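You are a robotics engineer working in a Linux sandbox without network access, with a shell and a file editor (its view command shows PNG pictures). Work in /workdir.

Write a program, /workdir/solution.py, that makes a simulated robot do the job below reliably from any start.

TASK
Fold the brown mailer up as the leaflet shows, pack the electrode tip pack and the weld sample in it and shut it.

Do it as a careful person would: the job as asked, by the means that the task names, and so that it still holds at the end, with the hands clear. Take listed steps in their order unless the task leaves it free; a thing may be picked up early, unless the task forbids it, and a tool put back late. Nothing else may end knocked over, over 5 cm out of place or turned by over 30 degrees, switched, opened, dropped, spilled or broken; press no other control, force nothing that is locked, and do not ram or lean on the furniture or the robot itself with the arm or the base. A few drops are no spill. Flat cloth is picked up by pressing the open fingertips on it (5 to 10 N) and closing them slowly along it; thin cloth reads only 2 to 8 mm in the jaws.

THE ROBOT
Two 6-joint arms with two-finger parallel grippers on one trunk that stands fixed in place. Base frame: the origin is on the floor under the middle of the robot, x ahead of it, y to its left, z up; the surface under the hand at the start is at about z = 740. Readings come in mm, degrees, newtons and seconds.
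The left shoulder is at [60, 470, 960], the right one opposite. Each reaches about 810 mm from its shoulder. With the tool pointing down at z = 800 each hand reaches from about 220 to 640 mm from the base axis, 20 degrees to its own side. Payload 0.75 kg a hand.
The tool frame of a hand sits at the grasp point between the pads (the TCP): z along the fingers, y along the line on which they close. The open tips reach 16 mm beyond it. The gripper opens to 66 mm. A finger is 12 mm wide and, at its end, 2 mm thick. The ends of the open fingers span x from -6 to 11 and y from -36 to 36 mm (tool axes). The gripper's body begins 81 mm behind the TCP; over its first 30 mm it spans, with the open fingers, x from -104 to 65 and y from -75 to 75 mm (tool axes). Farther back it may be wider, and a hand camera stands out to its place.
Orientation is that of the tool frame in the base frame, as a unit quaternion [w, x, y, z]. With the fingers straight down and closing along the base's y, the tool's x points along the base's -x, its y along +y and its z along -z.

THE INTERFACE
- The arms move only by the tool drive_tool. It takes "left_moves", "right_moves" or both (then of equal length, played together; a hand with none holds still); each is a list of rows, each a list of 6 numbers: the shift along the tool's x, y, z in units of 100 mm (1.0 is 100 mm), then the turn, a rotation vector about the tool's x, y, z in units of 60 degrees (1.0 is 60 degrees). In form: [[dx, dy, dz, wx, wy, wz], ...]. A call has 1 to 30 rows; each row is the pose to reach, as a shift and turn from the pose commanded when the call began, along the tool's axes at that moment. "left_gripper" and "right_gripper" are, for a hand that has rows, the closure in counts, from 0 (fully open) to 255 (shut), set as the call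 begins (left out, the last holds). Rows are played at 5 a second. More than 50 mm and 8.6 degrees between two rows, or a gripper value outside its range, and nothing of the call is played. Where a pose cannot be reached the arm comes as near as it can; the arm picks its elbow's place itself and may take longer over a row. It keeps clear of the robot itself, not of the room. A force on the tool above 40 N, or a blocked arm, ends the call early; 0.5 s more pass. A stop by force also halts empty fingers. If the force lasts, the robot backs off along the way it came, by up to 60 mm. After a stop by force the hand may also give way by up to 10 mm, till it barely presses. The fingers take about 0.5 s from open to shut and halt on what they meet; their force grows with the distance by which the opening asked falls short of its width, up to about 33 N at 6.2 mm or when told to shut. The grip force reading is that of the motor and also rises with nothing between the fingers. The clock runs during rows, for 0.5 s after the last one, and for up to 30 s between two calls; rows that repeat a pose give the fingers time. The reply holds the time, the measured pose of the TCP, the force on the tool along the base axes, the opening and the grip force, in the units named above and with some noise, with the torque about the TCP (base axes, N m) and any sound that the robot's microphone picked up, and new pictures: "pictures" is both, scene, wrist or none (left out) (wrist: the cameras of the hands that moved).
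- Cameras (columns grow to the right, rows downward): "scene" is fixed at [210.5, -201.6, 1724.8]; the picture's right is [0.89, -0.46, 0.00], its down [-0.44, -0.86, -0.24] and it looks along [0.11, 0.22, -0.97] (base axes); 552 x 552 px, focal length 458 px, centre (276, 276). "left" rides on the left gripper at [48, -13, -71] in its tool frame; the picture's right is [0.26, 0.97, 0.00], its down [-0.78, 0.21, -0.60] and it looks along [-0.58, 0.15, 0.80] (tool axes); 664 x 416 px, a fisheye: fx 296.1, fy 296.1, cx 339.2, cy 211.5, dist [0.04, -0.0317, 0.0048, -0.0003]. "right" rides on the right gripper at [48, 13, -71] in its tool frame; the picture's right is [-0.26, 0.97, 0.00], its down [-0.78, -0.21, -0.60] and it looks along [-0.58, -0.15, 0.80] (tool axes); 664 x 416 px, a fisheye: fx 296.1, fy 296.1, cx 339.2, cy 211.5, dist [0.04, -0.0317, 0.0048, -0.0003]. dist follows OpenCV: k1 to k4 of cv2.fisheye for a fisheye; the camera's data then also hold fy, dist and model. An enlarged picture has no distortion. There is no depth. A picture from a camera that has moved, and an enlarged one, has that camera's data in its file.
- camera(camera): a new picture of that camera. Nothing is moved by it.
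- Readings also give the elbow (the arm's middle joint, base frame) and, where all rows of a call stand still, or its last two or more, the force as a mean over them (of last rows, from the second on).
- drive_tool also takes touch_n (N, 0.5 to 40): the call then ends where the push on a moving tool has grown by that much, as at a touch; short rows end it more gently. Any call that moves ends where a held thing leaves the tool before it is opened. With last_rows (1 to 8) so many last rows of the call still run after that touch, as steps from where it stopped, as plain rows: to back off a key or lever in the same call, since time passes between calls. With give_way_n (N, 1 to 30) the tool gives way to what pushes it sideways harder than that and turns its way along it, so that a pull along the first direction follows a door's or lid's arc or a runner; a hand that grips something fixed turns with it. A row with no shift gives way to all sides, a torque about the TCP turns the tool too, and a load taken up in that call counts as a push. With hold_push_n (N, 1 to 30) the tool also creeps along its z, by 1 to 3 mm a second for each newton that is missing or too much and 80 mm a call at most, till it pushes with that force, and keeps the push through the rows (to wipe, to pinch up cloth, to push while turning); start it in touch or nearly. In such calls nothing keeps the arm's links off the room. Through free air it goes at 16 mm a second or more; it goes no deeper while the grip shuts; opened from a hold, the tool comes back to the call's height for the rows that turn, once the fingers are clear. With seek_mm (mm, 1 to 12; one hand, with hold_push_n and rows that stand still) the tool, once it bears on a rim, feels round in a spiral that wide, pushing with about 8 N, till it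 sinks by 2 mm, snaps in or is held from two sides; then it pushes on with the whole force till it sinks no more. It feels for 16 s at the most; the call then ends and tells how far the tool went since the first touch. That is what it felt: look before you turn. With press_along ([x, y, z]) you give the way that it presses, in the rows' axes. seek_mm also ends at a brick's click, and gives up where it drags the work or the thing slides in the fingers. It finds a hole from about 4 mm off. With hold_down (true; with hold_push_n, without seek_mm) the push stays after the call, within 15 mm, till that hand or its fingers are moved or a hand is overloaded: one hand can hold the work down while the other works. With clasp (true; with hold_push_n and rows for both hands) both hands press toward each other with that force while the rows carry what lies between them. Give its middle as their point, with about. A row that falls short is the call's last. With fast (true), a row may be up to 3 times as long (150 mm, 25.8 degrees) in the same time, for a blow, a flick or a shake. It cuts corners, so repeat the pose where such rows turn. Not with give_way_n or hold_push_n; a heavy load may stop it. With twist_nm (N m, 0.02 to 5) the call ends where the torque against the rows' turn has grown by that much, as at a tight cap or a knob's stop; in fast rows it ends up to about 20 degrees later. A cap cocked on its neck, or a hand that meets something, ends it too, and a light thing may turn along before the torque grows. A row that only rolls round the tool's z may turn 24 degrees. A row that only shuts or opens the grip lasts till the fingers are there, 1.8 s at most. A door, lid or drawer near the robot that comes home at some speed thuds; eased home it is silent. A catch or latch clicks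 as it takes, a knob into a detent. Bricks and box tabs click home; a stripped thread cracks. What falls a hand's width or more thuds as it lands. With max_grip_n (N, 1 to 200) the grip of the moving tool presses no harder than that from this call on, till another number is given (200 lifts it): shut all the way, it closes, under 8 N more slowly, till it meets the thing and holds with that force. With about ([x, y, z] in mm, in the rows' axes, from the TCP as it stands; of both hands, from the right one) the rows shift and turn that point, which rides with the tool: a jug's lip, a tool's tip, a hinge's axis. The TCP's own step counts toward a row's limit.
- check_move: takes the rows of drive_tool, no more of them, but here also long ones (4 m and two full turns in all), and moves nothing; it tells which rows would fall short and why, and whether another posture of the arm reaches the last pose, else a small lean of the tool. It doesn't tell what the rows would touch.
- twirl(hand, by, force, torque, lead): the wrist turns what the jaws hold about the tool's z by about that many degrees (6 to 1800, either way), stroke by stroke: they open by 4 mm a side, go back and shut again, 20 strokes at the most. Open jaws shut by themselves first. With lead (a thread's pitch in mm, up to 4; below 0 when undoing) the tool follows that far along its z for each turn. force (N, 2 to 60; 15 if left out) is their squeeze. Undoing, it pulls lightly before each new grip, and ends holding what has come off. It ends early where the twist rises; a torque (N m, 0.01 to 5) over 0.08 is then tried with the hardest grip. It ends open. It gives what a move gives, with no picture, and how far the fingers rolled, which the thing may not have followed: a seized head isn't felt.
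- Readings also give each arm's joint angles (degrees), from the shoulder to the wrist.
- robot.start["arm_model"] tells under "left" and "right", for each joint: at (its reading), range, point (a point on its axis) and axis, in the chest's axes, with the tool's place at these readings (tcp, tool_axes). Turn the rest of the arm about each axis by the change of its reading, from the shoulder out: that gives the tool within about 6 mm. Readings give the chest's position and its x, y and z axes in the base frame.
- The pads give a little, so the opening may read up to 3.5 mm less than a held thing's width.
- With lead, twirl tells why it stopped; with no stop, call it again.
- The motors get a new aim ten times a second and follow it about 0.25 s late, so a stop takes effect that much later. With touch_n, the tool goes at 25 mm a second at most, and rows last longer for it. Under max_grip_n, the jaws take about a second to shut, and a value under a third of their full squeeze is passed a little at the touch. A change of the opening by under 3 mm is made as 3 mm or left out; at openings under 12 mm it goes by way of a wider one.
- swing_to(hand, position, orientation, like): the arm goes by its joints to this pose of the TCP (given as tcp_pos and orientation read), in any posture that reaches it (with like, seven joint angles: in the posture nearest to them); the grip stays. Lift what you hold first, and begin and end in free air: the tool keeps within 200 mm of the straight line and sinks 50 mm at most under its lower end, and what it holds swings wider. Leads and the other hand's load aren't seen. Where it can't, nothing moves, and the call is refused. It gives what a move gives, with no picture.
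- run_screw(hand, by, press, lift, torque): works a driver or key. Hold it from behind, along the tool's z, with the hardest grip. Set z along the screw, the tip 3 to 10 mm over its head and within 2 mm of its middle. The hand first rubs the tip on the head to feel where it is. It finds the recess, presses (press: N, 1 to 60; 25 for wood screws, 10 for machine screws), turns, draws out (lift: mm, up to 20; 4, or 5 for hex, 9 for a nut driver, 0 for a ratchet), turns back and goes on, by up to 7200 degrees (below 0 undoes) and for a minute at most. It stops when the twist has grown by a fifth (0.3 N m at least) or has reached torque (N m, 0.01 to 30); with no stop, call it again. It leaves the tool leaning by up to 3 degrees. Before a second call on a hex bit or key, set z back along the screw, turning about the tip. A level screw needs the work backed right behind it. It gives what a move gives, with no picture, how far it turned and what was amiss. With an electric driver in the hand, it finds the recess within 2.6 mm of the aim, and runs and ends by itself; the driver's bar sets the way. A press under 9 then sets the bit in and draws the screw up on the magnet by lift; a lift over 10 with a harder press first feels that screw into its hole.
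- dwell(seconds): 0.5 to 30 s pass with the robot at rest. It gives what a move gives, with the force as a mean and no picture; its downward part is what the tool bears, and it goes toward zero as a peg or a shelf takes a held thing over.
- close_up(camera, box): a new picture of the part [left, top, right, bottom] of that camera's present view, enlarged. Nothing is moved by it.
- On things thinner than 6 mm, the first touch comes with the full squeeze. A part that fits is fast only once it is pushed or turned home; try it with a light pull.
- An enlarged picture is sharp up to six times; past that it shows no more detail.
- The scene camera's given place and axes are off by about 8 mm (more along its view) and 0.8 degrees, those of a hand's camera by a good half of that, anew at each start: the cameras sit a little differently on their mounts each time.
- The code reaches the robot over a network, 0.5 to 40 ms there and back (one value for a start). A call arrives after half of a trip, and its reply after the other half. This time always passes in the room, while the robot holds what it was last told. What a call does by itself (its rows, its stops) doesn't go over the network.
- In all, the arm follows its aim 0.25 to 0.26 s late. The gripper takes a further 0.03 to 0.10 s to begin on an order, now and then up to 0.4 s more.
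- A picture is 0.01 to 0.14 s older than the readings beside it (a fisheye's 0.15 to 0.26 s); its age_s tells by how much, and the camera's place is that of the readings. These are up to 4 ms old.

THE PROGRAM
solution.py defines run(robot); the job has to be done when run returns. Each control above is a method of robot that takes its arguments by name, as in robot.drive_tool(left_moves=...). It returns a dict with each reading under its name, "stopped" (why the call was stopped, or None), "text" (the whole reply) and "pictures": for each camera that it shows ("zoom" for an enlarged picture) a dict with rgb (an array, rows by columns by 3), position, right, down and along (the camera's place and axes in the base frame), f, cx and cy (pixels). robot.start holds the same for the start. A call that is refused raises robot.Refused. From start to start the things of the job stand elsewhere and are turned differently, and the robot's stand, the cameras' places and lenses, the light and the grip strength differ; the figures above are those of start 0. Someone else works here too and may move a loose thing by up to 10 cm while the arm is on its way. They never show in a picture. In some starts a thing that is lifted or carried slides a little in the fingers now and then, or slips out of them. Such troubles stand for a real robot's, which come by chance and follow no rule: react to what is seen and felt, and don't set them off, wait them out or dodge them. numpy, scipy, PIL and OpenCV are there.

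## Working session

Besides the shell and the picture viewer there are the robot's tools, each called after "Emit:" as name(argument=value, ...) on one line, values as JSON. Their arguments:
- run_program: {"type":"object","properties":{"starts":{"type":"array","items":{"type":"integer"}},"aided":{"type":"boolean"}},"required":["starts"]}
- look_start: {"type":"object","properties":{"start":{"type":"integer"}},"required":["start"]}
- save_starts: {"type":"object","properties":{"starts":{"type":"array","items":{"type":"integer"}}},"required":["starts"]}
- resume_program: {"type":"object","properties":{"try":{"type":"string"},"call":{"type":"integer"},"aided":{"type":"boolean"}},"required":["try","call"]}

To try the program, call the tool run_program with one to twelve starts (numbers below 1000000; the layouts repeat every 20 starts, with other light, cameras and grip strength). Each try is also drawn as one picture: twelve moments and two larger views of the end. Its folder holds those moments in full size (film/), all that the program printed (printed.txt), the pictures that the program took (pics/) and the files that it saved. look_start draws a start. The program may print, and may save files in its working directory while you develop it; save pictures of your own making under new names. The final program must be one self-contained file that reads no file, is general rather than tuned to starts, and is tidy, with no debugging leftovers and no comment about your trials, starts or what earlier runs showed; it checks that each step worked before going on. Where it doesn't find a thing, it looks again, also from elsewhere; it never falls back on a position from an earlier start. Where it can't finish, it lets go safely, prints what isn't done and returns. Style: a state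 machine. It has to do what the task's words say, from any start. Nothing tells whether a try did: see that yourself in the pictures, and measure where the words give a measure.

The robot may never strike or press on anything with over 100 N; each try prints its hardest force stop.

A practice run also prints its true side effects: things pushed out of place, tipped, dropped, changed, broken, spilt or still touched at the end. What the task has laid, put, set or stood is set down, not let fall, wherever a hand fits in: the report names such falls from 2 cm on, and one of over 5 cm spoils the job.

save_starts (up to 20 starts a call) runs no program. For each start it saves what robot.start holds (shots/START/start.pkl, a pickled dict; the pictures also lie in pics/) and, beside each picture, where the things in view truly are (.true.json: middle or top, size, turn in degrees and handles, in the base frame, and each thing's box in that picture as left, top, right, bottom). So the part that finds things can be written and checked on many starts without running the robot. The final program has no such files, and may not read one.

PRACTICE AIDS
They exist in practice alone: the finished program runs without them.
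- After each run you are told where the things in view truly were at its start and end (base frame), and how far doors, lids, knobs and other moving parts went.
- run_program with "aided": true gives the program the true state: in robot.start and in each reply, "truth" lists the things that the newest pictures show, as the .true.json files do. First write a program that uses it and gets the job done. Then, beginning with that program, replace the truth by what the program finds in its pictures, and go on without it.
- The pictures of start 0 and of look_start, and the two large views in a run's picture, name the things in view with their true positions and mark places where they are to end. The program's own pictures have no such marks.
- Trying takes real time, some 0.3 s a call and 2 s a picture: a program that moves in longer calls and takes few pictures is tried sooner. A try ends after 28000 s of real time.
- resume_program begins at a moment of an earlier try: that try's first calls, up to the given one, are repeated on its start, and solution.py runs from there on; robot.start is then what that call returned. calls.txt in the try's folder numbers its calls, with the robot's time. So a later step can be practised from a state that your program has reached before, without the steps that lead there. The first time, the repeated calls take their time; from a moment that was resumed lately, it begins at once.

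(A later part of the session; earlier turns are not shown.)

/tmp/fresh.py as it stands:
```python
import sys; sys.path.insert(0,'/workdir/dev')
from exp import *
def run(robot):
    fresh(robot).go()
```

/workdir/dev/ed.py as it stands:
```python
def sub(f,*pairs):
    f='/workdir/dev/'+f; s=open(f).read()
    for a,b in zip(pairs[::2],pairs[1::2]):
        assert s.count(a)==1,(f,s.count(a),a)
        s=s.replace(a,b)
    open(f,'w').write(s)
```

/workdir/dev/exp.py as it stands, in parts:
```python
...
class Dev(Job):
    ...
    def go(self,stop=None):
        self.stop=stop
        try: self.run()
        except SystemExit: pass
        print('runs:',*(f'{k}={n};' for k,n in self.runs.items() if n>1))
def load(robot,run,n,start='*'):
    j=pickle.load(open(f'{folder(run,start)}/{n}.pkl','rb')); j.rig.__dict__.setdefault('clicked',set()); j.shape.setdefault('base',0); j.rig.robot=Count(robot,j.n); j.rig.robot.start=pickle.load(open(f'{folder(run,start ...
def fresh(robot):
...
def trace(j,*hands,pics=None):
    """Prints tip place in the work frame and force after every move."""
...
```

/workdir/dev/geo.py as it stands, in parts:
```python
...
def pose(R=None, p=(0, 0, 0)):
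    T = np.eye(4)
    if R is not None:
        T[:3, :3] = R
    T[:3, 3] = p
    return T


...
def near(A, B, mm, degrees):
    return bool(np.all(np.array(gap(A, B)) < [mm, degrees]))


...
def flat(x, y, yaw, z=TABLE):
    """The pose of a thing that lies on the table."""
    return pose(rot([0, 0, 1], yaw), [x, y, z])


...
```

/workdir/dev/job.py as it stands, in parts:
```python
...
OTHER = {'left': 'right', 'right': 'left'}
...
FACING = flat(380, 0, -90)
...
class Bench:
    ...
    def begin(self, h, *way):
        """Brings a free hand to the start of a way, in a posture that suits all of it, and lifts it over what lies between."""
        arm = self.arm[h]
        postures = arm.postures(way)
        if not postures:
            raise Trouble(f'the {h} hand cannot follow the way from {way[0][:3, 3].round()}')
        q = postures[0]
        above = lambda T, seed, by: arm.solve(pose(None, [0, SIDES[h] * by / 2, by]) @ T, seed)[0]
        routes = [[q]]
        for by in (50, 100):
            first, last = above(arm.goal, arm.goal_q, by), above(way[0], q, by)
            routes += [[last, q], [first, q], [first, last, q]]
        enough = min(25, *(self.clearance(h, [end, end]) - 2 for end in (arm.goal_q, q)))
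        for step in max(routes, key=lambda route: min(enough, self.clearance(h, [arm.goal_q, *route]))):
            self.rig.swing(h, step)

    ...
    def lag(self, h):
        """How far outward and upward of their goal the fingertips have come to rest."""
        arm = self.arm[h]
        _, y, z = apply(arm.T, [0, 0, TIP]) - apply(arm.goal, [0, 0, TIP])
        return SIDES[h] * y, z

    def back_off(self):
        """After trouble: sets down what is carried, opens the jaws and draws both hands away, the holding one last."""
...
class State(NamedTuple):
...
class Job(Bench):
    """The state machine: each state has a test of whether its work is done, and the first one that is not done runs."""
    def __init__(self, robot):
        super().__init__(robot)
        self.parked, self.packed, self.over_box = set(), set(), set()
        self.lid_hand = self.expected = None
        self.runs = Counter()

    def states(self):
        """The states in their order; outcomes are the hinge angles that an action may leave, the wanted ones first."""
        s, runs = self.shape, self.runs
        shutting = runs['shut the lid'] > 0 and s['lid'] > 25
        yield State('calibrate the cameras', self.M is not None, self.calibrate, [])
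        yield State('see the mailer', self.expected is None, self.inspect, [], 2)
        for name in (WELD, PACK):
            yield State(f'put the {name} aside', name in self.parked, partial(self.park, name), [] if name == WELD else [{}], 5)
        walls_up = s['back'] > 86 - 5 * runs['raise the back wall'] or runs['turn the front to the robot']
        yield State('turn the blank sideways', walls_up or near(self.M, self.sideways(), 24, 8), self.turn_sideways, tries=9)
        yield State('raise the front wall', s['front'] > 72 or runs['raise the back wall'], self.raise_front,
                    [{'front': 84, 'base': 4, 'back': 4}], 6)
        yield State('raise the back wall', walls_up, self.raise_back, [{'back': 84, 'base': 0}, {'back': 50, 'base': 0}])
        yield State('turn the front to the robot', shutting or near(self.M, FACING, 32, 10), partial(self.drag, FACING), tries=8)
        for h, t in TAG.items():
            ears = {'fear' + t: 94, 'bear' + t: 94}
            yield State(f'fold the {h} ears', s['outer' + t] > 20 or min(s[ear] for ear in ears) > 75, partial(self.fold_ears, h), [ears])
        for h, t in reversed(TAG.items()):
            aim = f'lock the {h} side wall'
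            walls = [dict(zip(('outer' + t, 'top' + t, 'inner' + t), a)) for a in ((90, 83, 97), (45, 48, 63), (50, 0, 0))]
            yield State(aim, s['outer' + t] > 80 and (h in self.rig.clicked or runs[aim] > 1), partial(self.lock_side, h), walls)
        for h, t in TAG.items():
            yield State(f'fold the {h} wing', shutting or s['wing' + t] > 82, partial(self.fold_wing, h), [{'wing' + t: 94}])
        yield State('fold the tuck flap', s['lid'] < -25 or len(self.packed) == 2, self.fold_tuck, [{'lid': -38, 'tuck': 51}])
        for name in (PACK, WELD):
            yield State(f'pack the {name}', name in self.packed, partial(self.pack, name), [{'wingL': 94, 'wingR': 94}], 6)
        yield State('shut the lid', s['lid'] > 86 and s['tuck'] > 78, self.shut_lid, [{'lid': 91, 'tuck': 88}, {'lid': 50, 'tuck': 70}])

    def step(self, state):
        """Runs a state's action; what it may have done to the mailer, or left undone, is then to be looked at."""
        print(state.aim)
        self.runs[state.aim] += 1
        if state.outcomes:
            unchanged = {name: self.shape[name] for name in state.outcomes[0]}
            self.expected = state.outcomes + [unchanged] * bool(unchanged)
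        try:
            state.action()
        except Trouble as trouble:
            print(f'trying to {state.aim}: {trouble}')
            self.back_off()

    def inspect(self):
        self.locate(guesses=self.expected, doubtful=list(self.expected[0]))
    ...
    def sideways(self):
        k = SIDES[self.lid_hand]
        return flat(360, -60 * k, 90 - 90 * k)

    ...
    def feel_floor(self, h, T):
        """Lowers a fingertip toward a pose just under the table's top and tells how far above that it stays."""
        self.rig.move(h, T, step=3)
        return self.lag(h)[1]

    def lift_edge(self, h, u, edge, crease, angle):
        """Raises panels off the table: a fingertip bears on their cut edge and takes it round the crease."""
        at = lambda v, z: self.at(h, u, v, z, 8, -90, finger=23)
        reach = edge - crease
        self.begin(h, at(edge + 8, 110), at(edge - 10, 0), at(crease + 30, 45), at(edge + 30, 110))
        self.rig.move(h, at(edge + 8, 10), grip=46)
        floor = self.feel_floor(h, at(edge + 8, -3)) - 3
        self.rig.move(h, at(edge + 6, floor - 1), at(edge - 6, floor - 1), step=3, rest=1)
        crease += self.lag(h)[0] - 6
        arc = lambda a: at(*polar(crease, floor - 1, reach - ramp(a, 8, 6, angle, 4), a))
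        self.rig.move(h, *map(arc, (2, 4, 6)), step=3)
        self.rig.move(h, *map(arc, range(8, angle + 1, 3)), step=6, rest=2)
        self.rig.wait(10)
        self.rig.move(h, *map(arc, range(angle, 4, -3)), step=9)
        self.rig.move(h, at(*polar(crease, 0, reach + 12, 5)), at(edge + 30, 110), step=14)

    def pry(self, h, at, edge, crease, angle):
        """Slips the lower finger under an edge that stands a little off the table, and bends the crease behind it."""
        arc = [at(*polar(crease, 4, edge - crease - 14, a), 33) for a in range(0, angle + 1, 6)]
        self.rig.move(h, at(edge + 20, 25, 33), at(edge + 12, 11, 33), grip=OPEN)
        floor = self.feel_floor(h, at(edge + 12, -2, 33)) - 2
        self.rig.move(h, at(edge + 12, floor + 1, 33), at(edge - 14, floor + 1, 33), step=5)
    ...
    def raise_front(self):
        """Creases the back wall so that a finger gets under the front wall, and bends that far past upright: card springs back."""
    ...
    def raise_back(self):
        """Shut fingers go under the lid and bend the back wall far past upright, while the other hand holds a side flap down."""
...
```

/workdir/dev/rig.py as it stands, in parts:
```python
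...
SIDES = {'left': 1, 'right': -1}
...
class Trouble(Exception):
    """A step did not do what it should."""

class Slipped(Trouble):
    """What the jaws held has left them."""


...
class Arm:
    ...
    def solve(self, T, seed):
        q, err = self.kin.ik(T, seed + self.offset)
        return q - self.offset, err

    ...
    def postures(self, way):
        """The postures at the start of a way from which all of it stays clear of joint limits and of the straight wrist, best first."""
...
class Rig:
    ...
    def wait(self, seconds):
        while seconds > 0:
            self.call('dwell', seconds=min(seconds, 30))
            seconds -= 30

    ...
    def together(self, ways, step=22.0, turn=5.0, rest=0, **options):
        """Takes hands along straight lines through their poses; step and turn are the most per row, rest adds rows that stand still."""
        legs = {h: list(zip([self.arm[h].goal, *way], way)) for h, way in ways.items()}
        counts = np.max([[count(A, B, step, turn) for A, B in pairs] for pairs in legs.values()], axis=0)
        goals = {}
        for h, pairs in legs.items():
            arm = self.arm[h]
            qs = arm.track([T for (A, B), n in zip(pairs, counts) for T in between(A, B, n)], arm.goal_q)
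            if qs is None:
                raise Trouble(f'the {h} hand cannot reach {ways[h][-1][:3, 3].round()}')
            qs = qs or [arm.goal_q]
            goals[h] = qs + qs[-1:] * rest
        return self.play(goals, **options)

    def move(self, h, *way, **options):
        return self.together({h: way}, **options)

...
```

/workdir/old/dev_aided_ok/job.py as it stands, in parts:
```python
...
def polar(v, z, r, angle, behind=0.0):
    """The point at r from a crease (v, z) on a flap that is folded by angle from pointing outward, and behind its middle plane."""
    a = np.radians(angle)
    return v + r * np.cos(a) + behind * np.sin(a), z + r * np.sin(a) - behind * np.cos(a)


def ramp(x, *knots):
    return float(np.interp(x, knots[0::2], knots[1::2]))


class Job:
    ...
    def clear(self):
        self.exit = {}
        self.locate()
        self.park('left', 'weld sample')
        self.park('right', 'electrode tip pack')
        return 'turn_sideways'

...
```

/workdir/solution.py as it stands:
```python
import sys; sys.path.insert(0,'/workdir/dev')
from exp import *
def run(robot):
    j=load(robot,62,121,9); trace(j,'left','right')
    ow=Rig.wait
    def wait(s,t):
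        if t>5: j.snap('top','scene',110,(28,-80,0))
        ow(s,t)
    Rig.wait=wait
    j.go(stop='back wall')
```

Emit:
resume_program(try="062_start9", call=121, aided=true)

```text
start 9: the program ran to its end; ended at 351 s after 117 calls; force stops 0; side effects: none; picture: runs/064_start9/film.png
truly, at the start (base frame, mm): brown mailer middle [415.0, -40.0, 741.0], turned 49.0 degrees; electrode tip pack middle [441.0, -331.0, 748.0], turned -23.0 degrees; brown mailer inside top [412.0, -38.0, 743.0], turned 49.0 degrees; weld sample middle [364.0, 338.0, 748.0], turned 158.0 degrees; brown mailer right lid wing middle [363.0, 127.0, 741.0], turned to 0.0 degrees (shut 90.0, open 0.0); brown mailer lid middle [302.0, 57.0, 741.0], turned to -0.0 degrees (shut 90.0, open 0.0); brown mailer tuck flap middle [249.0, 103.0, 741.0], turned to -0.0 degrees (shut 90.0, open 0.0); brown mailer right back ear middle [424.0, 84.0, 741.0], turned to 0.0 degrees (shut 90.0, open 0.0); brown mailer left wall top middle [320.0, -150.0, 741.0], turned to -0.0 degrees (shut 90.0, open 0.0); brown mailer left inner wall middle [300.0, -174.0, 741.0], turned to -0.0 degrees (shut 90.0, open 0.0); brown mailer left outer wall middle [342.0, -126.0, 741.0], turned to -0.0 degrees (shut 90.0, open 0.0); brown mailer back wall middle [358.0, 9.0, 741.0], turned to -0.0 degrees (shut 90.0, open 0.0); brown mailer left back ear middle [294.0, -68.0, 741.0], turned to 0.0 degrees (shut 90.0, open 0.0); brown mailer left front ear middle [406.0, -164.0, 741.0], turned to -0.0 degrees (shut 90.0, open 0.0); brown mailer left lid wing middle [241.0, -13.0, 741.0], turned to 0.0 degrees (shut 90.0, open 0.0); brown mailer right outer wall middle [489.0, 45.0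, 741.0], turned to -0.0 degrees (shut 90.0, open 0.0)
truly, at the end (base frame, mm): brown mailer middle [364.0, -64.0, 748.0], turned 7.0 degrees; electrode tip pack middle [390.0, -392.0, 748.0], turned -90.0 degrees; brown mailer inside top [363.0, -60.0, 749.0], turned 7.0 degrees; weld sample middle [401.0, 381.0, 748.0], turned 89.0 degrees; brown mailer front wall middle [370.0, -110.0, 783.0], turned to 81.0 degrees (shut 90.0, open 0.0); brown mailer left front ear middle [271.0, -123.0, 781.0], turned to -1.0 degrees (shut 90.0, open 0.0); brown mailer right front ear middle [469.0, -98.0, 781.0], turned to -1.0 degrees (shut 90.0, open 0.0); brown mailer lid middle [345.0, 84.0, 742.0], turned to -0.0 degrees (shut 90.0, open 0.0); brown mailer back wall middle [354.0, 11.0, 742.0], turned to 7.6 degrees (shut 90.0, open 0.0); brown mailer right lid wing middle [437.0, 95.0, 742.0], turned to 0.3 degrees (shut 90.0, open 0.0); brown mailer right back ear middle [454.0, 22.0, 742.0], turned to 0.5 degrees (shut 90.0, open 0.0); brown mailer tuck flap middle [336.0, 154.0, 742.0], turned to 0.2 degrees (shut 90.0, open 0.0); brown mailer left lid wing middle [253.0, 72.0, 742.0], turned to 0.4 degrees (shut 90.0, open 0.0); brown mailer right outer wall middle [475.0, -49.0, 748.0], turned to 0.1 degrees (shut 90.0, open 0.0); brown mailer left back ear middle [255.0, -4.0, 742.0], turned to 0.5 degrees (shut 90.0, open 0.0); brown mailer right wall top middle [508.0, -45.0, 748.0], turned to -0.0 degrees (shut 90.0, open 0.0)
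truly, parts that move: brown mailer right lid wing turns from 90 (shut) to 0 (open) degrees: 0 at the start, 0 to 0.3 on the way, 0.3 at the end; brown mailer lid turns from 90 (shut) to 0 (open) degrees: -0 at the start, -0.1 to 0.3 on the way, -0 at the end; brown mailer tuck flap turns from 90 (shut) to 0 (open) degrees: -0 at the start, -0 to 0.2 on the way, 0.2 at the end; brown mailer right back ear turns from 90 (shut) to 0 (open) degrees: 0 at the start, 0 to 0.5 on the way, 0.5 at the end; brown mailer left wall top turns from 90 (shut) to 0 (open) degrees: -0 at the start, -1.2 to -0 on the way, -1.2 at the end; brown mailer left inner wall turns from 90 (shut) to 0 (open) degrees: -0 at the start, -0 to -0 on the way, -0 at the end; brown mailer left outer wall turns from 90 (shut) to 0 (open) degrees: -0 at the start, -0 to 1.2 on the way, -0 at the end; brown mailer back wall turns from 90 (shut) to 0 (open) degrees: -0 at the start, -0 to 23.1 on the way, 7.6 at the end
raise the front wall
trying to raise the front wall: the finger did not get under the card
see the mailer
raise the front wall
trying to raise the front wall: the finger did not get under the card
see the mailer
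raise the front wall
see the mailer
runs: raise the front wall=3;
```

```bash
cd /workdir; cat runs/064_start9/log.txt | cut -c1-200
```

```text
[121 0s] raise the front wall
123 l [27 65 16] e[-1  1 -2] F[-6  8  6] o26 r [ -18 -122  230] e[3 0 6] F[ 3  1 -4] o66
124 l [29 64  7] e[1 0 1] F[-8  9  6] o26 r [ -18 -122  230] e[3 0 6] F[ 3  3 -4] o66
125 l [30 63  7] e[ 2 -1  1] F[-1  5 18] o26 r [ -19 -122  230] e[3 0 6] F[ 4  3 -3] o66
   flat left lag [-0.7  0.6]
   see[129] 2 (384,-64,6) err [-0.3  0.9] -0.2
131 l [29 64  6] e[ 2 -1  0] F[ 2  2 19] o26 r [ 25 -87  13] e[-3  2  0] F[1 1 3] o46
132 l [29 64  6] e[ 2 -1  0] F[ 2  2 17] o26 r [ 27 -91   2] e[-1 -1  2] F[-6 -4 10] o46
133 l [29 64  6] e[ 2 -1  0] F[ 2  2 20] o26 r [ 30 -81   2] e[ 2 -6  1] F[-13 -16   7] o47
134 l [29 65  6] e[ 2 -1  0] F[ 1  4 20] o26 r [ 30 -80  11] e[ 2 -6 -5] F[ 4 -3 -7] o47
135 l [29 64  6] e[ 2 -1  0] F[ 2  3 18] o26 r [ 27 -65  58] e[-1  1 -1] F[-1 -1 -6] o46
[136] top
138 l [29 64  6] e[ 2 -1  0] F[ 2  2 19] o26 r [ 27 -74  14] e[-1  0  0] F[3 4 4] o46
139 l [29 64  6] e[ 2 -1  0] F[ 1  3 18] o26 r [  29 -112  111] e[ 1  0 -2] F[-2 -1 -7] o46
141 l [29 64  6] e[ 2 -1  0] F[ 1  3 19] o26 r [ 30 -97  37] e[ 2 -1  0] F[-10  -4   5] o66
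142 l [29 64  6] e[ 2 -1  0] F[ 2  2 18] o26 r [ 31 -96  27] e[3 0 3] F[-12  -8  12] o65
143 l [29 65  6] e[2 0 0] F[-1  8 21] o26 r [ 38 -84  27] e[ 10 -14  -1] F[-14 -22  11] o66
   TROUBLE 143 the finger did not get under the card
144 l [29 65  6] e[2 0 0] F[ 0  5 21] o26 r [ 38 -83  27] e[ 10 -13  -1] F[  5 -11   5] o66
145 l [29 65  7] e[2 0 1] F[ 1  4 20] o26 r [  27 -133  105] e[-1  0 -3] F[10  4 -6] o66
146 l [30 65  7] e[3 0 1] F[-2  4  6] o50 r [  27 -133  105] e[-1  0 -2] F[ 9  4 -6] o66
147 l [ 28 112  99] e[ 1  1 -3] F[ 8 -8 -4] o50 r [  27 -134  105] e[-1  0 -2] F[ 8  3 -6] o66
149 l [ 29 118 225] e[1 0 2] F[-2  2 -6] o66 r [  27 -134  106] e[-1 -1 -1] F[ 7  3 -6] o66
   see[155] 3 (374,-63,6) err [-0.2  0.2] 0.0 base=0 front=-0/-0 back=1/0
[155 202s] raise the front wall
157 l [28 64 17] e[ 0  0 -1] F[-6  9  4] o26 r [  10 -131  217] e[ 0 -1 -7] F[ 3  2 -4] o66
158 l [29 63  7] e[ 1 -1  1] F[-8  8  8] o26 r [  10 -130  217] e[ 0 -1 -7] F[ 4  1 -4] o66
159 l [29 63  7] e[ 1 -1  1] F[ 10 -10  11] o26 r [  10 -130  218] e[ 0 -1 -6] F[ 3  1 -4] o66
   flat left lag [-0.9  0.6]
   see[162] 2 (374,-63,6) err [0.1 0.9] -0.0
164 l [28 64  7] e[0 0 1] F[ 7 -9 12] o26 r [ 25 -90  12] e[-3  0 -1] F[3 2 4] o46
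165 l [28 64  7] e[0 0 1] F[ 7 -7 12] o26 r [ 29 -88   2] e[1 1 2] F[-12 -11   9] o46
166 l [28 64  7] e[0 0 1] F[ 7 -6 13] o26 r [ 31 -80   2] e[ 3 -5  1] F[-11 -15   6] o47
167 l [28 65  7] e[0 0 1] F[ 5 -4 13] o26 r [ 31 -80  12] e[ 3 -6 -5] F[-1 -6 -7] o47
168 l [27 65  7] e[0 1 1] F[ 6 -4 12] o26 r [ 30 -64  57] e[ 2  0 -2] F[-2 -2 -6] o46
[169] top
171 l [27 65  7] e[-1  1  1] F[ 5 -3 13] o26 r [ 29 -73  13] e[ 1  1 -1] F[3 4 4] o46
172 l [27 65  7] e[-1  1  1] F[ 3 -3 13] o26 r [  29 -112  114] e[ 1 -1  0] F[-2 -1 -6] o46
174 l [27 65  7] e[-1  1  1] F[ 3 -2 12] o26 r [ 29 -97  37] e[ 1 -1  0] F[-9 -4  6] o66
175 l [27 65  7] e[0 1 1] F[ 4 -3 12] o26 r [ 31 -96  27] e[3 0 3] F[-11  -7  12] o65
176 l [27 66  6] e[0 2 0] F[ 1  1 16] o26 r [ 34 -81  27] e[  6 -11  -1] F[-11 -19  11] o66
   TROUBLE 176 the finger did not get under the card
177 l [28 67  6] e[0 2 0] F[ 2  3 17] o26 r [ 35 -80  27] e[  7 -11  -1] F[ -5 -16   8] o66
178 l [28 67  7] e[0 2 1] F[ 3  0 16] o26 r [  29 -134  106] e[ 1 -1 -2] F[10  4 -5] o66
179 l [29 64  7] e[ 1 -1  1] F[-8 10  6] o50 r [  28 -134  106] e[ 0 -1 -2] F[ 9  4 -6] o66
180 l [ 28 113 100] e[ 0  2 -2] F[ 6 -8 -6] o50 r [  28 -134  106] e[ 0 -1 -2] F[ 9  4 -6] o66
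182 l [ 30 117 224] e[ 1 -1  1] F[-1  1 -5] o65 r [  27 -134  106] e[-1 -1 -1] F[ 6  3 -5] o66
   see[188] 3 (370,-63,7) err [-0.2  0.1] -0.1 base=0 front=0/0 back=1/0
[188 258s] raise the front wall
190 l [29 63 17] e[ 1 -1 -1] F[-6  8  4] o26 r [   2 -129  218] e[ 0 -1 -6] F[ 2  1 -4] o66
191 l [29 62  7] e[ 1 -2  1] F[-6  9  8] o26 r [   2 -129  218] e[ 0 -1 -6] F[ 4  2 -5] o66
192 l [29 62  7] e[ 1 -2  1] F[ 8 -8 13] o26 r [   2 -128  218] e[ 0 -1 -6] F[ 3  2 -4] o66
   flat left lag [-1.9  0.7]
   see[195] 2 (371,-65,7) err [0.3 0.5] -0.0
197 l [28 64  7] e[ 0 -2  1] F[ 7 -7 14] o26 r [ 27 -89  13] e[-1  0  0] F[3 3 3] o46
198 l [28 64  7] e[ 0 -2  1] F[ 5 -7 13] o26 r [ 30 -87   3] e[2 3 2] F[-11  -9   8] o46
199 l [28 64  7] e[ 0 -1  1] F[ 6 -5 14] o26 r [ 31 -81   2] e[ 3 -5  1] F[-12 -16   8] o47
200 l [28 64  7] e[ 0 -1  1] F[ 3 -4 15] o26 r [ 31 -80  11] e[ 3 -7 -6] F[-2 -7 -7] o47
201 l [27 65  7] e[ 0 -1  1] F[ 3 -4 16] o26 r [ 30 -70  56] e[ 2 -6 -3] F[ 0 -5 -8] o46
[202] top back=19 front=6 outerR=2
204 l [28 65  7] e[0 0 1] F[ 2 -4 16] o26 r [ 31 -79  13] e[ 3 -6 -1] F[ 2 -2  5] o47
205 l [28 65  7] e[0 0 1] F[ 3 -4 15] o26 r [  29 -113  114] e[ 1 -2  1] F[-1 -1 -7] o46
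207 l [28 65  7] e[0 0 1] F[ 3 -4 14] o26 r [ 30 -94  36] e[ 2  2 -1] F[-9 -4  4] o66
208 l [28 66  7] e[0 0 1] F[ 3 -4 14] o26 r [ 32 -96  27] e[4 0 3] F[-8 -5 10] o65
209 l [28 65  7] e[0 0 1] F[ 2 -3 16] o26 r [ 30 -70  28] e[2 0 0] F[-8 -6  5] o66
210 l [28 66  7] e[0 0 1] F[ 2 -2 16] o26 r [ 27 -59  83] e[-1 -1 -2] F[-2 -2 -9] o66
211 l [27 66  7] e[0 0 1] F[ 3 -4 14] o26 r [ 30 -73  30] e[2 1 0] F[-10  -5   5] o66
212 l [29 64  7] e[ 1 -2  1] F[-8  8  8] o26 r [ 31 -74  30] e[3 0 0] F[-9 -4  6] o66
213 l [27 67 22] e[ 0  1 -4] F[ 7 -9 -6] o26 r [ 31 -74  30] e[3 0 0] F[-8 -4  5] o66
214 l [28 -9 15] e[ 0 -1 -3] F[-8 11  5] o26 r [ 32 -74  30] e[4 0 0] F[-8 -2  6] o66
215 l [ 29 -11   8] e[ 1 -3  2] F[-8 11  9] o26 r [ 33 -75  30] e[ 5 -1  0] F[-6 -4  4] o66
216 l [ 28 -10   7] e[ 0 -2  1] F[ 10 -12  10] o26 r [ 32 -75  29] e[ 4 -1 -1] F[-6 -4  3] o66
   flat left lag [-1.8  0.5]
217 l [28 -9  6] e[ 0 -1  0] F[ 9 -9  9] o26 r [ 29 -82  20] e[ 1 -1 -2] F[2 2 2] o40
218 l [28 -9  7] e[ 0 -1  1] F[ 7 -8 10] o26 r [ 27 -71  40] e[-1  1  0] F[4 3 3] o40
219 l [28 -8  7] e[0 0 1] F[-1  2  1] o26 r [ 27 -72  40] e[-1  0  0] F[2 2 2] o40
220 l [28 -5 17] e[ 0  3 -9] F[  9 -10  -7] o26 r [ 26 -72  39] e[-2  0 -1] F[3 2 3] o40
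221 l [31 28 17] e[ 3 -2 -1] F[ 2 -2  3] o26 r [ 26 -72  39] e[-2  0 -1] F[2 0 2] o40
222 l [30 28  7] e[ 2 -2  1] F[-6  8  7] o26 r [ 26 -72  39] e[-2  0 -1] F[1 2 3] o40
223 l [28 29  7] e[ 0 -1  1] F[ 6 -6  6] o26 r [ 26 -72  39] e[-2  0 -1] F[0 2 2] o40
   flat left lag [-0.9  0.6]
224 l [28 30  7] e[0 0 1] F[ 4 -3  7] o26 r [32 -3 44] e[ 4 -3  2] F[ -7 -10   8] o40
[225] top back=8 front=135
227 l [27 30  7] e[-1  0  1] F[1 0 8] o26 r [  27 -117  127] e[-1  1  1] F[11  5 -5] o40
228 l [31 27  7] e[ 3 -3  1] F[-10  11   7] o26 r [  26 -117  127] e[-2  0  2] F[10  3 -6] o40
229 l [ 29 104 125] e[ 1  0 -1] F[ 8 -9 -4] o26 r [  26 -118  128] e[-2  0  2] F[ 9  3 -5] o40
231 l [ 31 118 224] e[1 0 1] F[ 0  1 -7] o65 r [  26 -118  128] e[-2  0  2] F[ 7  2 -5] o40
235 l [ 32 117 226] e[ 1 -1  3] F[ 2 -1 -5] o65 r [   0 -127  227] e[1 0 3] F[ 3  1 -5] o66
   see[238] 3 (371,-61,8) err [-0.1  0.2] 0.3 base=8 front=81/81 back=8/8
```

```bash
cd /workdir; cat dev/dry.py | head -120; ls /tmp/*.py | head -50
```

```text
"""Runs solution.py against ideal arms without physics and reports reach and clearances: python3 dry.py [start]"""
import sys,pickle,runpy,os,json,inspect
sys.path.insert(0,'/workdir/dev')
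from exp import *
import exp
from scipy.spatial import cKDTree
n=int(sys.argv[1]) if len(sys.argv)>1 else 1
def box(x,y,d,s=9):
    g=[np.linspace(a,b,max(2,int(abs(b-a)/s)+1)) for a,b in (x,y,d)]; P=np.stack(np.meshgrid(*g,indexing='ij'),-1)
    m=np.ones(P.shape[:3],bool); m[1:-1,1:-1,1:-1]=0; return P[m]
def hand(h,op):
    k=SIDES[h]; F=[]
    for d in range(0,90,6):
        for x in np.linspace(ramp(d,0,-6,50,-24,66,-30,75,-22),ramp(d,0,6,50,21,66,30,75,16),5):
            for y in (ramp(d,0,0,68,6.5),ramp(d,0,2.5,50,23,70,26)): F+=[(x,op/2+y,d),(x,-op/2-y,d)]
    d4=np.array([(-118+a*.9+b*.42,y,137+a*.42-b*.9) for a in np.linspace(0,45,6) for b in np.linspace(0,28,4) for y in np.linspace(-24,24,5)])
    parts={'finger':np.array(F),'rail':np.r_[box((-24,16),(-76,76),(89,116)),box((16,28),(-76,76),(106,116))],'cam':np.r_[box((44,62),(-13*k-10,-13*k+10),(87,111)),box((16,44),(-13*k-4,-13*k+4),(98,106))],
           'd405':np.r_[d4,box((-70,-39),(-12,12),(128,150))],'wrist':np.r_[box((-39,8),(-18,18),(116,150)),box((-42,25),(-32,32),(150,235),14)]}
    return {n:np.c_[P[:,:2],TIP-P[:,2]] for n,P in parts.items()}
def panel_points():
    out={}
    for n,(_,_,_,poly) in PANELS.items():
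        c=np.array(poly,'f4'); lo,hi=c.min(0),c.max(0)
        G=[(x,y) for x in np.linspace(lo[0],hi[0],int((hi[0]-lo[0])/3)+2) for y in np.linspace(lo[1],hi[1],int((hi[1]-lo[1])/3)+2) if cv2.pointPolygonTest(c,(float(x),float(y)),True)>-.5]
        out[n]=cKDTree(np.c_[G,np.full(len(G),CARD/2)])
    return out
PP=panel_points()
class Mock:
    class Refused(Exception): pass
    def __init__(s):
        s.start=pickle.load(open(f'/workdir/shots/{n}/start.pkl','rb')); s.start['truth']=json.load(open(f'/workdir/shots/{n}/pics/000_scene.true.json'))['things']
        s.t=0; s.op={h:66 for h in SIDES}; s.want={}; s.goals={}; s.both=False
    def rep(s):
        r=dict(s.start); r['pictures']=dict(r['pictures'],zoom=r['pictures']['scene']); r['time']=s.t; r['text']='heard: click'
        for h in SIDES:
            a=J.arm[h]; q=s.want.get(h,a.q); T=a.kin.fk(q)
            r[h+'_tcp_pos']=T[:3,3].tolist(); r[h+'_orientation']=Rot.from_matrix(T[:3,:3]).as_quat(scalar_first=True).tolist(); r[h+'_joint angles']=np.insert(q,2,0).tolist(); r[h+'_opening']=max(s.op[h],2); r[h+'_grip_force']=20*(s.op[h]<1)
        return r
    def drive_tool(s,**k):
        s.both='left_moves' in k and 'right_moves' in k
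        for h in SIDES:
            if h+'_moves' in k:
                Ts=[np.eye(4)]+[pose(from_rotvec(np.array(r[3:])*60),np.array(r[:3])*100) for r in k[h+'_moves']]
                for A,B in zip(Ts,Ts[1:]):
                    d,a=gap(A,B)
                    if d>50 or a>8.6: print('! ROW TOO LONG',where(),h,d,a)
                n_=len(Ts)
                if h+'_gripper' in k: s.op[h]=66*(1-k[h+'_gripper']/255)
                clearance(h,s.goals[h],s.op[h])
        s.t+=n_*.2+.3
        return s.rep()
    def swing_to(s,hand,like,**k):
        a=J.arm[hand]; q=np.array(like)[Kin.USED]+a.SAG; s.t+=1+np.abs(q-a.q).max()/60
        clearance(hand,list(np.linspace(a.q,q,int(np.abs(q-a.q).max()/6)+2)),s.op[hand],'~'); s.want[hand]=q; return s.rep()
    def camera(s,**k): return s.rep()
    close_up=camera
    def dwell(s,seconds): s.t+=seconds; return s.rep()
def where():
    st=[f.function+str(f.frame.f_locals.get('flap','')) for f in inspect.stack(0) if f.filename.endswith(('job.py','solution.py')) and f.function not in('<lambda>','run','begin','step','attempt')]
    return '/'.join(st[::-1][:2])
LOG={}
def clearance(h,goals,op,mark=''):
    a=J.arm[h]; w=where()+' '+h[0]; L=LOG.setdefault(w,{}); o=OTHER[h]
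    other=cKDTree(np.vstack(list(hand(o,m.op[o]).values())))
    FR={n:inv(J.M@T) for n,T in panel_frames(J.shape).items() if abs(T[2,2])<.98} if J.M is not None else {}
    def note(k,d,lim):
        if d<lim: L[mark+k]=min(L.get(mark+k,99),d)
    for i,q in enumerate(goals):
        To=inv(J.arm[o].kin.fk(m.goals[o][i]+J.arm[o].offset) if m.both and not mark else J.arm[o].goal)
        T=a.kin.fk(q+a.offset); note('J5',abs(q[4]),16 if not mark else -1)
        for p,P in hand(h,op).items():
            P=apply(T,P)
            if p!='finger' or mark: note(p+'-table',P[:,2].min()-740,25 if mark else 18)
            note(p+'-plate',np.linalg.norm(np.c_[np.maximum(P[:,0]-185,0),np.maximum(P[:,2]-825,0)],axis=1).min(),30)
            note(p+'-easel',(600+.45*(P[:,2]-740)-P[:,0]).min(),15); note('hands',other.query(apply(To,P),distance_upper_bound=50)[0].min(),40)
            for nm,F in FR.items():
                if p!='finger' or mark or nm[:4] in('wing','lid','tuck'): note(p+'-'+nm,PP[nm].query(apply(F,P),distance_upper_bound=20)[0].min(),12)
m=Mock(); J=None
oc=Arm.commands
def cm(self,qs): m.want[self.side]=qs[-1]; m.goals[self.side]=qs; return oc(self,qs)
Arm.commands=cm
import job
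TR=m.start['truth']
def cal(self):
    self.M=mailer_of(TR); self.gauge=np.eye(4); self.lid_hand='left' if abs(yaw_of(self.M))<=95 else 'right'
    for h in SIDES: self.rest(h)
Dev.calibrate=cal
job.fit_mailer=lambda views,M,shapes,d,r=0:(M,dict(shapes[0]))
ITEMS=[flat(*t['centre'][:2],t['yaw']) for n_ in (PACK,WELD) for t in TR if t['name']==n_]
def si(views,around,reach,taken):
    if reach<150: return 1,around@flat(0,0,90,0)
    return next(((1,T) for T in ITEMS if np.linalg.norm(taken[:,:2]-T[:2,3],axis=1).min()>10),(0,around))
job.search_item=si; job.orange_share=lambda v,T:-T[1,3]
Dev.check_grip=lambda *a:None
def step(self,state):
    global J; J=self; t=m.t
    def act():
        try: state.action()
        except Trouble as t: print('! TROUBLE',state.aim,t)
    Job.step(self,state._replace(action=act))
    if self.runs[state.aim]>1: print('! again',state.aim)
Dev.step=step; exp.log=lambda *a:None
job.overlap=lambda v,M,s:(s['base'],0)
os.makedirs('/tmp/dry',exist_ok=True); os.chdir('/tmp/dry')
import io,contextlib
buf=io.StringIO()
try:
    with contextlib.redirect_stdout(buf): runpy.run_path('/workdir/solution.py')['run'](m)
finally:
    print(n,f'{m.t:.0f}s',*(l for l in buf.getvalue().split('\n') if l.startswith(('!','not'))))
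    for w,L in LOG.items():
        if len(sys.argv)<3: L={k:d for k,d in L.items() if not k.startswith('finger-') and (k!='J5' or d<13) and (d<8 or k.endswith(('plate','easel','hands')) and d<20)}
        if L: print('  ',w+':',*(f'{k}={d:.0f}' for k,d in L.items()))
/tmp/ang.py
/tmp/c1.py
/tmp/c2.py
/tmp/col.py
/tmp/e1.py
/tmp/e2.py
/tmp/e3.py
/tmp/e4.py
/tmp/feas.py
/tmp/fresh.py
/tmp/geo_old.py
/tmp/model_old.py
/tmp/res.py
/tmp/sheet.py
/tmp/t.py
/tmp/t1.py
/tmp/ws.py
```

```bash
cd /workdir; cat /tmp/feas.py; cat > /tmp/f2.py <<'E'
import sys; sys.path.insert(0,'/workdir/dev')
from exp import *
class R:
    Refused=Exception
    start=pickle.load(open('/workdir/shots/9/start.pkl','rb'))
j=Job(R())
for lid in ('left',):
  j.lid_hand=lid; h=OTHER[lid]; k=SIDES[lid]
  for yaw in (-8,-4,0,4,8):
    for dx in (-20,0,20):
      out=[]
      for dy in (-20,0,20):
        j.M=j.sideways()@flat(dx,dy,yaw,0); s=''
        for u,v,lean,turn in ((142,18,51,-14),(142,18,51,-22),(125,18,51,-14),(125,18,51,-22),(110,18,51,-22),(142,18,45,-14)):
            at = lambda out, z: j.at(h, u, v + out, z, lean, turn=turn)
            s+='x' if j.arm[h].postures([at(50,120),at(0,6),at(0,60)]) else '.'
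        out.append(s)
      print(yaw,dx,*out)
E
python3 /tmp/f2.py
```

```text
import sys; sys.path.insert(0,'/workdir/dev')
from exp import *
class R: 
    start=pickle.load(open('/workdir/runs/053_start24/start.pkl','rb')); Refused=Exception
import os; os.makedirs('/tmp/dry',exist_ok=True); os.chdir('/tmp/dry')
for n in range(20):
    s=pickle.load(open(f'/workdir/shots/{n}/start.pkl','rb')); print(n,s['chest position'],np.array(s['chest axes'])[0],end='; ')
j=load(R,53,607,24)
class Stop(Exception): pass
W={}
def begin(h,*way): W['w']=way; W['h']=h; raise Stop
j.hold_rim=lambda h:None; j.confirm=lambda h:None; j.begin=begin
a=j.arm['right']
print()
for yaw in (-98,-90,-82):
  for y in (-20,0,20):
    out=[]
    for x in range(350,411,10):
        j.M=flat(x,y,yaw)
        try: j.shut_lid()
        except Stop: pass
        way=W['w']; poses=[T for A,B in zip(way,way[1:]) for T in between(A,B,count(A,B,40,8))]
        q,e=a.solve(way[0],np.array([13,57,54,80,89,-74.])); Q=a.track(poses,q)
        out.append('   -   ' if Q is None else f'{np.array(Q)[:,1].max():3.0f}/{np.array(Q)[:,2].min():3.0f}')
    print(yaw,f'{y:4d}',*out)
for M in (flat(380,0,-98),flat(380,0,-90),flat(380,0,-94)):
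    j.M=M
    try: j.shut_lid()
    except Stop: pass
    way=W['w']; poses=[T for A,B in zip(way,way[1:]) for T in between(A,B,count(A,B,40,8))]
    q,e=a.solve(way[0],np.array([13,57,54,80,89,-74.]))
    print(len(a.postures(way)))
    for i,T in enumerate(poses):
        n,e=a.solve(T,q)
        if i%4==0 or e>1: print(i,n,round(e,1))
        q=n
        if e>1: break
-8 -20 xxxxxx xxxxxx xxxxxx
-8 0 xxxxxx xxxxxx xxxxxx
-8 20 xxxxxx xxxxxx xxxxxx
-4 -20 xxxxxx xxxxxx xxxxxx
-4 0 xxxxxx xxxxxx xxxxxx
-4 20 xxxxxx xxxxxx xxxxxx
0 -20 xxxxxx xxxxxx xxxxxx
0 0 xxxxxx xxxxxx xxxxxx
0 20 xxxxxx x.xxxx x.x.xx
4 -20 xxxxxx xxxxxx xxxxxx
4 0 xxxxxx x.xxxx x.xxxx
4 20 x.xxxx ..x.xx ..x...
8 -20 xxxxxx x.xxxx x.xxxx
8 0 x.xxxx x.x.xx ..x...
8 20 ..x... ...... ......
```

```bash
cd /workdir; cat > /tmp/f2.py <<'E'
import sys; sys.path.insert(0,'/workdir/dev')
from exp import *
class R:
    Refused=Exception
    start=pickle.load(open('/workdir/shots/9/start.pkl','rb'))
j=Job(R())
lid='left'; j.lid_hand=lid; h=OTHER[lid]; k=SIDES[lid]; a=j.arm[h]
print(a.kin.range.T)
for dx,dy,yaw in ((0,0,0),(0,0,4),(0,0,8),(20,20,8),(-20,-20,-8)):
    j.M=j.sideways()@flat(dx,dy,yaw,0)
    for turn in (-14,-6,0):
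        at = lambda out, z: j.at(h, 142, 18 + out, z, 51, turn=turn)
        q=a.postures([at(50,120)]); 
        if not q: print(dx,dy,yaw,turn,'none'); continue
        print(dx,dy,yaw,turn,q[0].round(),*[ (lambda r:f'{r[0].round()} {r[1]:.0f}')(a.solve(T,q[0])) for T in (at(0,60),at(0,6))])
E
python3 /tmp/f2.py
```

```text
[[-175. -104.    2. -175. -105. -175.]
 [ 175.   70.  178.  175.  126.  175.]]
0 0 0 -14 [  20.   44.   74.   56.   68. -109.] [  25.   54.   67.   59.   63. -109.] 0 [  25.   60.   65.   61.   61. -114.] 0
0 0 0 -6 [  21.   39.   82.   60.   60. -108.] [  26.   50.   76.   64.   54. -110.] 0 [  26.   57.   74.   67.   52. -115.] 0
0 0 0 0 [  22.   37.   87.   63.   54. -108.] [  27.   47.   81.   68.   48. -110.] 0 [  27.   54.   79.   73.   47. -117.] 0
0 0 4 -14 [  21.   47.   67.   54.   73. -108.] [  26.   57.   60.   56.   67. -107.] 0 [  26.   64.   58.   58.   65. -111.] 0
0 0 4 -6 [  21.   43.   76.   58.   64. -107.] [  27.   52.   70.   61.   58. -108.] 0 [  27.   59.   68.   64.   56. -113.] 0
0 0 4 0 [  22.   40.   82.   61.   58. -106.] [  27.   50.   76.   65.   52. -108.] 0 [  27.   56.   74.   68.   50. -114.] 0
0 0 8 -14 [  22.   51.   59.   53.   77. -106.] [  27.   61.   52.   54.   72. -106.] 0 [  27.   68.   49.   56.   70. -109.] 0
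0 0 8 -6 [  22.   46.   69.   56.   68. -106.] [  27.   56.   63.   58.   63. -106.] 0 [  27.   62.   61.   60.   60. -111.] 0
0 0 8 0 [  23.   43.   75.   58.   62. -105.] [  28.   52.   70.   62.   56. -107.] 0 [  28.   59.   68.   65.   54. -112.] 0
20 20 8 -14 [  23.   59.   45.   52.   81. -100.] [ 28.  70.  33.  52.  77. -97.] 2 [  28.   70.   32.   53.   74. -101.] 69
20 20 8 -6 [  23.   52.   58.   54.   71. -100.] [ 28.  62.  50.  56.  66. -99.] 0 [  28.   69.   47.   57.   64. -103.] 0
20 20 8 0 [  24.   48.   65.   57.   64. -100.] [  29.   58.   59.   59.   58. -100.] 0 [  29.   65.   56.   61.   56. -104.] 0
-20 -20 -8 -14 [  18.   33.   95.   62.   59. -116.] [  23.   44.   88.   67.   54. -118.] 0 [  23.   51.   86.   71.   52. -125.] 0
-20 -20 -8 -6 [  18.   30.  101.   68.   52. -116.] [  24.   41.   95.   74.   47. -119.] 0 [  24.   48.   93.   79.   45. -127.] 0
-20 -20 -8 0 [  19.   27.  105.   72.   46. -116.] [  25.   39.   99.   80.   41. -121.] 0 [  25.   47.   97.   87.   41. -130.] 0
```

```bash
cd /workdir; cat > /tmp/f3.py <<'E'
import sys; sys.path.insert(0,'/workdir/dev')
from exp import *
class R:
    Refused=Exception
    start=pickle.load(open('/workdir/shots/9/start.pkl','rb'))
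class Nop:
    clicked=set()
    def __getattr__(s,k): return lambda *a,**k:None
j=Job(R()); j.rig=Nop(); j.confirm=lambda *a:None; j.lag=lambda h:(3,0); j.let_go=lambda h:None; j.rest=lambda h:None
res=[]
def begin(h,*way): res.append(bool(j.arm[h].postures(way)))
j.begin=begin
lid=sys.argv[1]; j.lid_hand=lid; k=SIDES[lid]
for yaw in (-12,-8,-4,0,4,8):
    for dx in (-40,-20,0,20):
      out=[]
      for dy in (-20,0,20):
        j.M=pose(None,[dx,dy*k,0])@j.sideways()@flat(0,0,yaw*k,0); res.clear(); j.shape=dict.fromkeys(PANELS,0.0)
        j.raise_front(); j.raise_back()
        out.append(''.join('x' if r else '.' for r in res))
      print(f'{yaw:4d} {dx:4d}',*out,flush=True)
E
time python3 /tmp/f3.py left
```

```text
 -12  -40 xxx.xxxx xxxxxxxx xxxxxxxx
 -12  -20 xxx.xxxx xxx.xxxx xxxxxxxx
 -12    0 xxx..xx. xxx.xxxx xxxxxxxx
 -12   20 xxx..xx. xxx..xxx xxx.xxxx
  -8  -40 xxx.xxxx xxxxxxxx xxxxxxxx
  -8  -20 xxx.xxxx xxxxxxxx xxxxxxxx
  -8    0 xxx.xxxx xxx.xxxx xxxxxxxx
  -8   20 xxx..xx. xxx.xxxx xxx.xxxx
  -4  -40 xxx.xxxx xxxxxxxx xxxxxxxx
  -4  -20 xxx.xxxx xxxxxxxx xxxxxxxx
  -4    0 xxx.xxxx xxx.xxxx xxxxxxxx
  -4   20 xxx..xxx xxx.xxxx xxx.xxxx
   0  -40 xxxxxxxx xxxxxxxx xxxxxxxx
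   0  -20 xxx.xxxx xxxxxxxx xxxxxxxx
   0    0 xxx.xxxx xxx.xxxx xxxxxxxx
   0   20 xxx..xxx xxx.xxxx xxxxxxxx
   4  -40 xxxxxxxx xxxxxxxx xxxxxxxx
   4  -20 xxx.xxxx xxxxxxxx xxxxxxxx
   4    0 xxx.xxxx xxx.xxxx xxxxxxxx
   4   20 xxx.xxxx xxx.x.xx xxxxx.xx
   8  -40 xxxxxxxx xxxxxxxx xxxxxxxx
   8  -20 xxx.xxxx xxxxxxxx xxxxxxxx
   8    0 xxx.xxxx xxxxxxxx xxxxx.xx
   8   20 xxx.x.xx xxx.x.xx xxxxx.xx
real	1m24.279s
user	1m22.348s
sys	0m0.135s
```

```bash
cd /workdir; python3 - <<'E'
import sys; sys.path.insert(0,'dev')
from ed import sub
sub('rig.py', '''class Slipped(Trouble):''', '''class OutOfReach(Trouble):
    """An arm cannot follow the way that was planned for it."""


class Slipped(Trouble):''',
"raise Trouble(f'the {h} hand cannot reach {ways", "raise OutOfReach(f'the {h} hand cannot reach {ways")
s=open('dev/job.py').read()
a=s.index('    def lift_edge'); b=s.index('    def pry')
s=s[:a]+'''    def lift_edge(self, h, u, edge, crease, angle):
        """Raises panels off the table: a fingertip bears on their cut edge, harder after a slip, and takes it round the crease."""
        at = lambda v, z: self.at(h, u, v, z, 8, -90, finger=23)
        reach = edge - crease
        self.begin(h, at(edge + 8, 110), at(edge - 14, 0), at(crease + 30, 45), at(edge + 30, 110))
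        for bite in (8, 11, 14):
            self.rig.move(h, at(edge + 8, 10), grip=46)
            floor = self.feel_floor(h, at(edge + 8, -3)) - 4
            self.rig.move(h, at(edge + 6, floor), at(edge - bite, floor), step=3, rest=1)
            axis = crease + self.lag(h)[0] - bite
            arc = lambda a: at(*polar(axis, floor, reach - ramp(a, 8, bite, angle, bite - 2), a))
            self.rig.move(h, *map(arc, (2, 4, 6)), step=3)
            self.rig.move(h, *map(arc, range(8, angle + 1, 3)), step=6, rest=2)
            held = self.lag(h)[0] > bite / 2 - 1
            self.rig.wait(10 * held)
            self.rig.move(h, *map(arc, range(angle, 4, -3)), at(*polar(axis, 0, reach + 12, 5)), step=9)
            if held:
                break
        self.rig.move(h, at(edge + 30, 110), step=14)

'''+s[b:]
open('dev/job.py','w').write(s)
sub('job.py', "raise Trouble(f'the {h} hand cannot follow", "raise OutOfReach(f'the {h} hand cannot follow",
"        self.runs = Counter()\n", "        self.runs = Counter()\n        self.out_of_reach = False\n",
"        yield State('calibrate the cameras'", "        placed = lambda goal, mm, degrees: near(self.M, goal, *((6, 2) if self.out_of_reach else (mm, degrees)))\n        yield State('calibrate the cameras'",
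"walls_up or near(self.M, self.sideways(), 24, 8)", "walls_up or placed(self.sideways(), 24, 8)",
"shutting or near(self.M, FACING, 32, 10)", "shutting or placed(FACING, 32, 10)",
"""            self.expected = state.outcomes + [unchanged] * bool(unchanged)
""", """            self.expected = state.outcomes + [unchanged] * bool(unchanged)
            self.out_of_reach = False
""",
"""            self.back_off()

    def inspect""", """            self.out_of_reach |= isinstance(trouble, OutOfReach) and bool(state.outcomes)
            self.back_off()

    def inspect""",
"return flat(360, -60 * k", "return flat(354, -60 * k")
sub('exp.py', "j.shape.setdefault('base',0);", "j.shape.setdefault('base',0); j.__dict__.setdefault('out_of_reach',False);")
E
sed -i 's/^Dev.check_grip=.*/Dev.check_grip=lambda *a:None/' dev/dry.py
cp /tmp/fresh.py solution.py; bash /tmp/dryall.sh 9 11
cat > solution.py <<'E'
import sys; sys.path.insert(0,'/workdir/dev')
from exp import *
def run(robot):
    j=load(robot,62,121,9); trace(j,'left','right')
    j.M=j.M; Dev.sideways=lambda s:flat(360,-60,0)
    j.go(stop='turn the front')
E
```

```text
9 721s
   raise_back l: cam-table=7 rail-tuck=2 cam-tuck=2
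   drag r: d405-tuck=1 d405-lid=1 d405-wingL=7 rail-lid=5 rail-tuck=8 wrist-tuck=1 wrist-lid=4
   fold_tuck r: rail-tuck=1 rail-lid=6 wrist-tuck=6
11 730s
   raise_back r: cam-table=7 rail-tuck=2 cam-tuck=2
   drag l: d405-lid=2 d405-tuck=1 d405-wingR=7 wrist-lid=4 wrist-tuck=1 rail-wingR=2 rail-lid=3 rail-tuck=7
   fold_tuck r: rail-tuck=1 rail-lid=6 wrist-tuck=6
```

Emit:
resume_program(try="062_start9", call=121, aided=true)

```text
start 9: the program ran to its end; ended at 369 s after 97 calls; force stops 0; side effects: none; picture: runs/065_start9/film.png
truly, at the start (base frame, mm): brown mailer middle [415.0, -40.0, 741.0], turned 49.0 degrees; electrode tip pack middle [441.0, -331.0, 748.0], turned -23.0 degrees; brown mailer inside top [412.0, -38.0, 743.0], turned 49.0 degrees; weld sample middle [364.0, 338.0, 748.0], turned 158.0 degrees; brown mailer right lid wing middle [363.0, 127.0, 741.0], turned to 0.0 degrees (shut 90.0, open 0.0); brown mailer lid middle [302.0, 57.0, 741.0], turned to -0.0 degrees (shut 90.0, open 0.0); brown mailer tuck flap middle [249.0, 103.0, 741.0], turned to -0.0 degrees (shut 90.0, open 0.0); brown mailer right back ear middle [424.0, 84.0, 741.0], turned to 0.0 degrees (shut 90.0, open 0.0); brown mailer left wall top middle [320.0, -150.0, 741.0], turned to -0.0 degrees (shut 90.0, open 0.0); brown mailer left inner wall middle [300.0, -174.0, 741.0], turned to -0.0 degrees (shut 90.0, open 0.0); brown mailer left outer wall middle [342.0, -126.0, 741.0], turned to -0.0 degrees (shut 90.0, open 0.0); brown mailer back wall middle [358.0, 9.0, 741.0], turned to -0.0 degrees (shut 90.0, open 0.0); brown mailer left back ear middle [294.0, -68.0, 741.0], turned to 0.0 degrees (shut 90.0, open 0.0); brown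 mailer left front ear middle [406.0, -164.0, 741.0], turned to -0.0 degrees (shut 90.0, open 0.0); brown mailer left lid wing middle [241.0, -13.0, 741.0], turned to 0.0 degrees (shut 90.0, open 0.0); brown mailer right outer wall middle [489.0, 45.0, 741.0], turned to -0.0 degrees (shut 90.0, open 0.0)
truly, at the end (base frame, mm): brown mailer middle [354.0, -70.0, 742.0], turned 1.0 degrees; electrode tip pack middle [390.0, -392.0, 748.0], turned -90.0 degrees; brown mailer inside top [354.0, -66.0, 743.0], turned 1.0 degrees; weld sample middle [401.0, 381.0, 748.0], turned 89.0 degrees; brown mailer tuck flap middle [354.0, -29.0, 914.0], turned to 1.0 degrees (shut 90.0, open 0.0); brown mailer lid middle [353.0, -25.0, 844.0], turned to 3.7 degrees (shut 90.0, open 0.0); brown mailer right lid wing middle [446.0, -23.0, 844.0], turned to 0.1 degrees (shut 90.0, open 0.0); brown mailer left lid wing middle [261.0, -27.0, 844.0], turned to 0.1 degrees (shut 90.0, open 0.0); brown mailer back wall middle [353.0, -23.0, 771.0], turned to 89.1 degrees (shut 90.0, open 0.0); brown mailer front wall middle [356.0, -126.0, 769.0], turned to 70.8 degrees (shut 90.0, open 0.0); brown mailer right back ear middle [453.0, -16.0, 769.0], turned to -14.4 degrees (shut 90.0, open 0.0); brown mailer right front ear middle [456.0, -124.0, 767.0], turned to -0.8 degrees (shut 90.0, open 0.0); brown mailer left front ear middle [256.0, -128.0, 767.0], turned to -0.8 degrees (shut 90.0, open 0.0); brown mailer left back ear middle [254.0, -21.0, 769.0], turned to -14.4 degrees (shut 90.0, open 0.0); brown mailer right outer wall middle [467.0, -68.0, 742.0], turned to -0.0 degrees (shut 90.0, open 0.0); brown mailer right wall top middle [499.0, -67.0, 742.0], turned to -0.1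 degrees (shut 90.0, open 0.0)
truly, parts that move: brown mailer right lid wing turns from 90 (shut) to 0 (open) degrees: 0 at the start, 0 to 0.2 on the way, 0.1 at the end; brown mailer lid turns from 90 (shut) to 0 (open) degrees: -0 at the start, -0.1 to 13.4 on the way, 3.7 at the end; brown mailer tuck flap turns from 90 (shut) to 0 (open) degrees: -0 at the start, -0 to 3.2 on the way, 1 at the end; brown mailer right back ear turns from 90 (shut) to 0 (open) degrees: 0 at the start, -29.8 to 0.2 on the way, -14.4 at the end; brown mailer left wall top turns from 90 (shut) to 0 (open) degrees: -0 at the start, -0 to -0 on the way, -0 at the end; brown mailer left inner wall turns from 90 (shut) to 0 (open) degrees: -0 at the start, -0 to -0 on the way, -0 at the end; brown mailer left outer wall turns from 90 (shut) to 0 (open) degrees: -0 at the start, -0 to 1.2 on the way, 0 at the end; brown mailer back wall turns from 90 (shut) to 0 (open) degrees: -0 at the start, -0 to 148.7 on the way, 89.1 at the end
raise the front wall
see the mailer
turn the blank sideways
see the mailer
raise the back wall
see the mailer
runs: turn the blank sideways=2;
```

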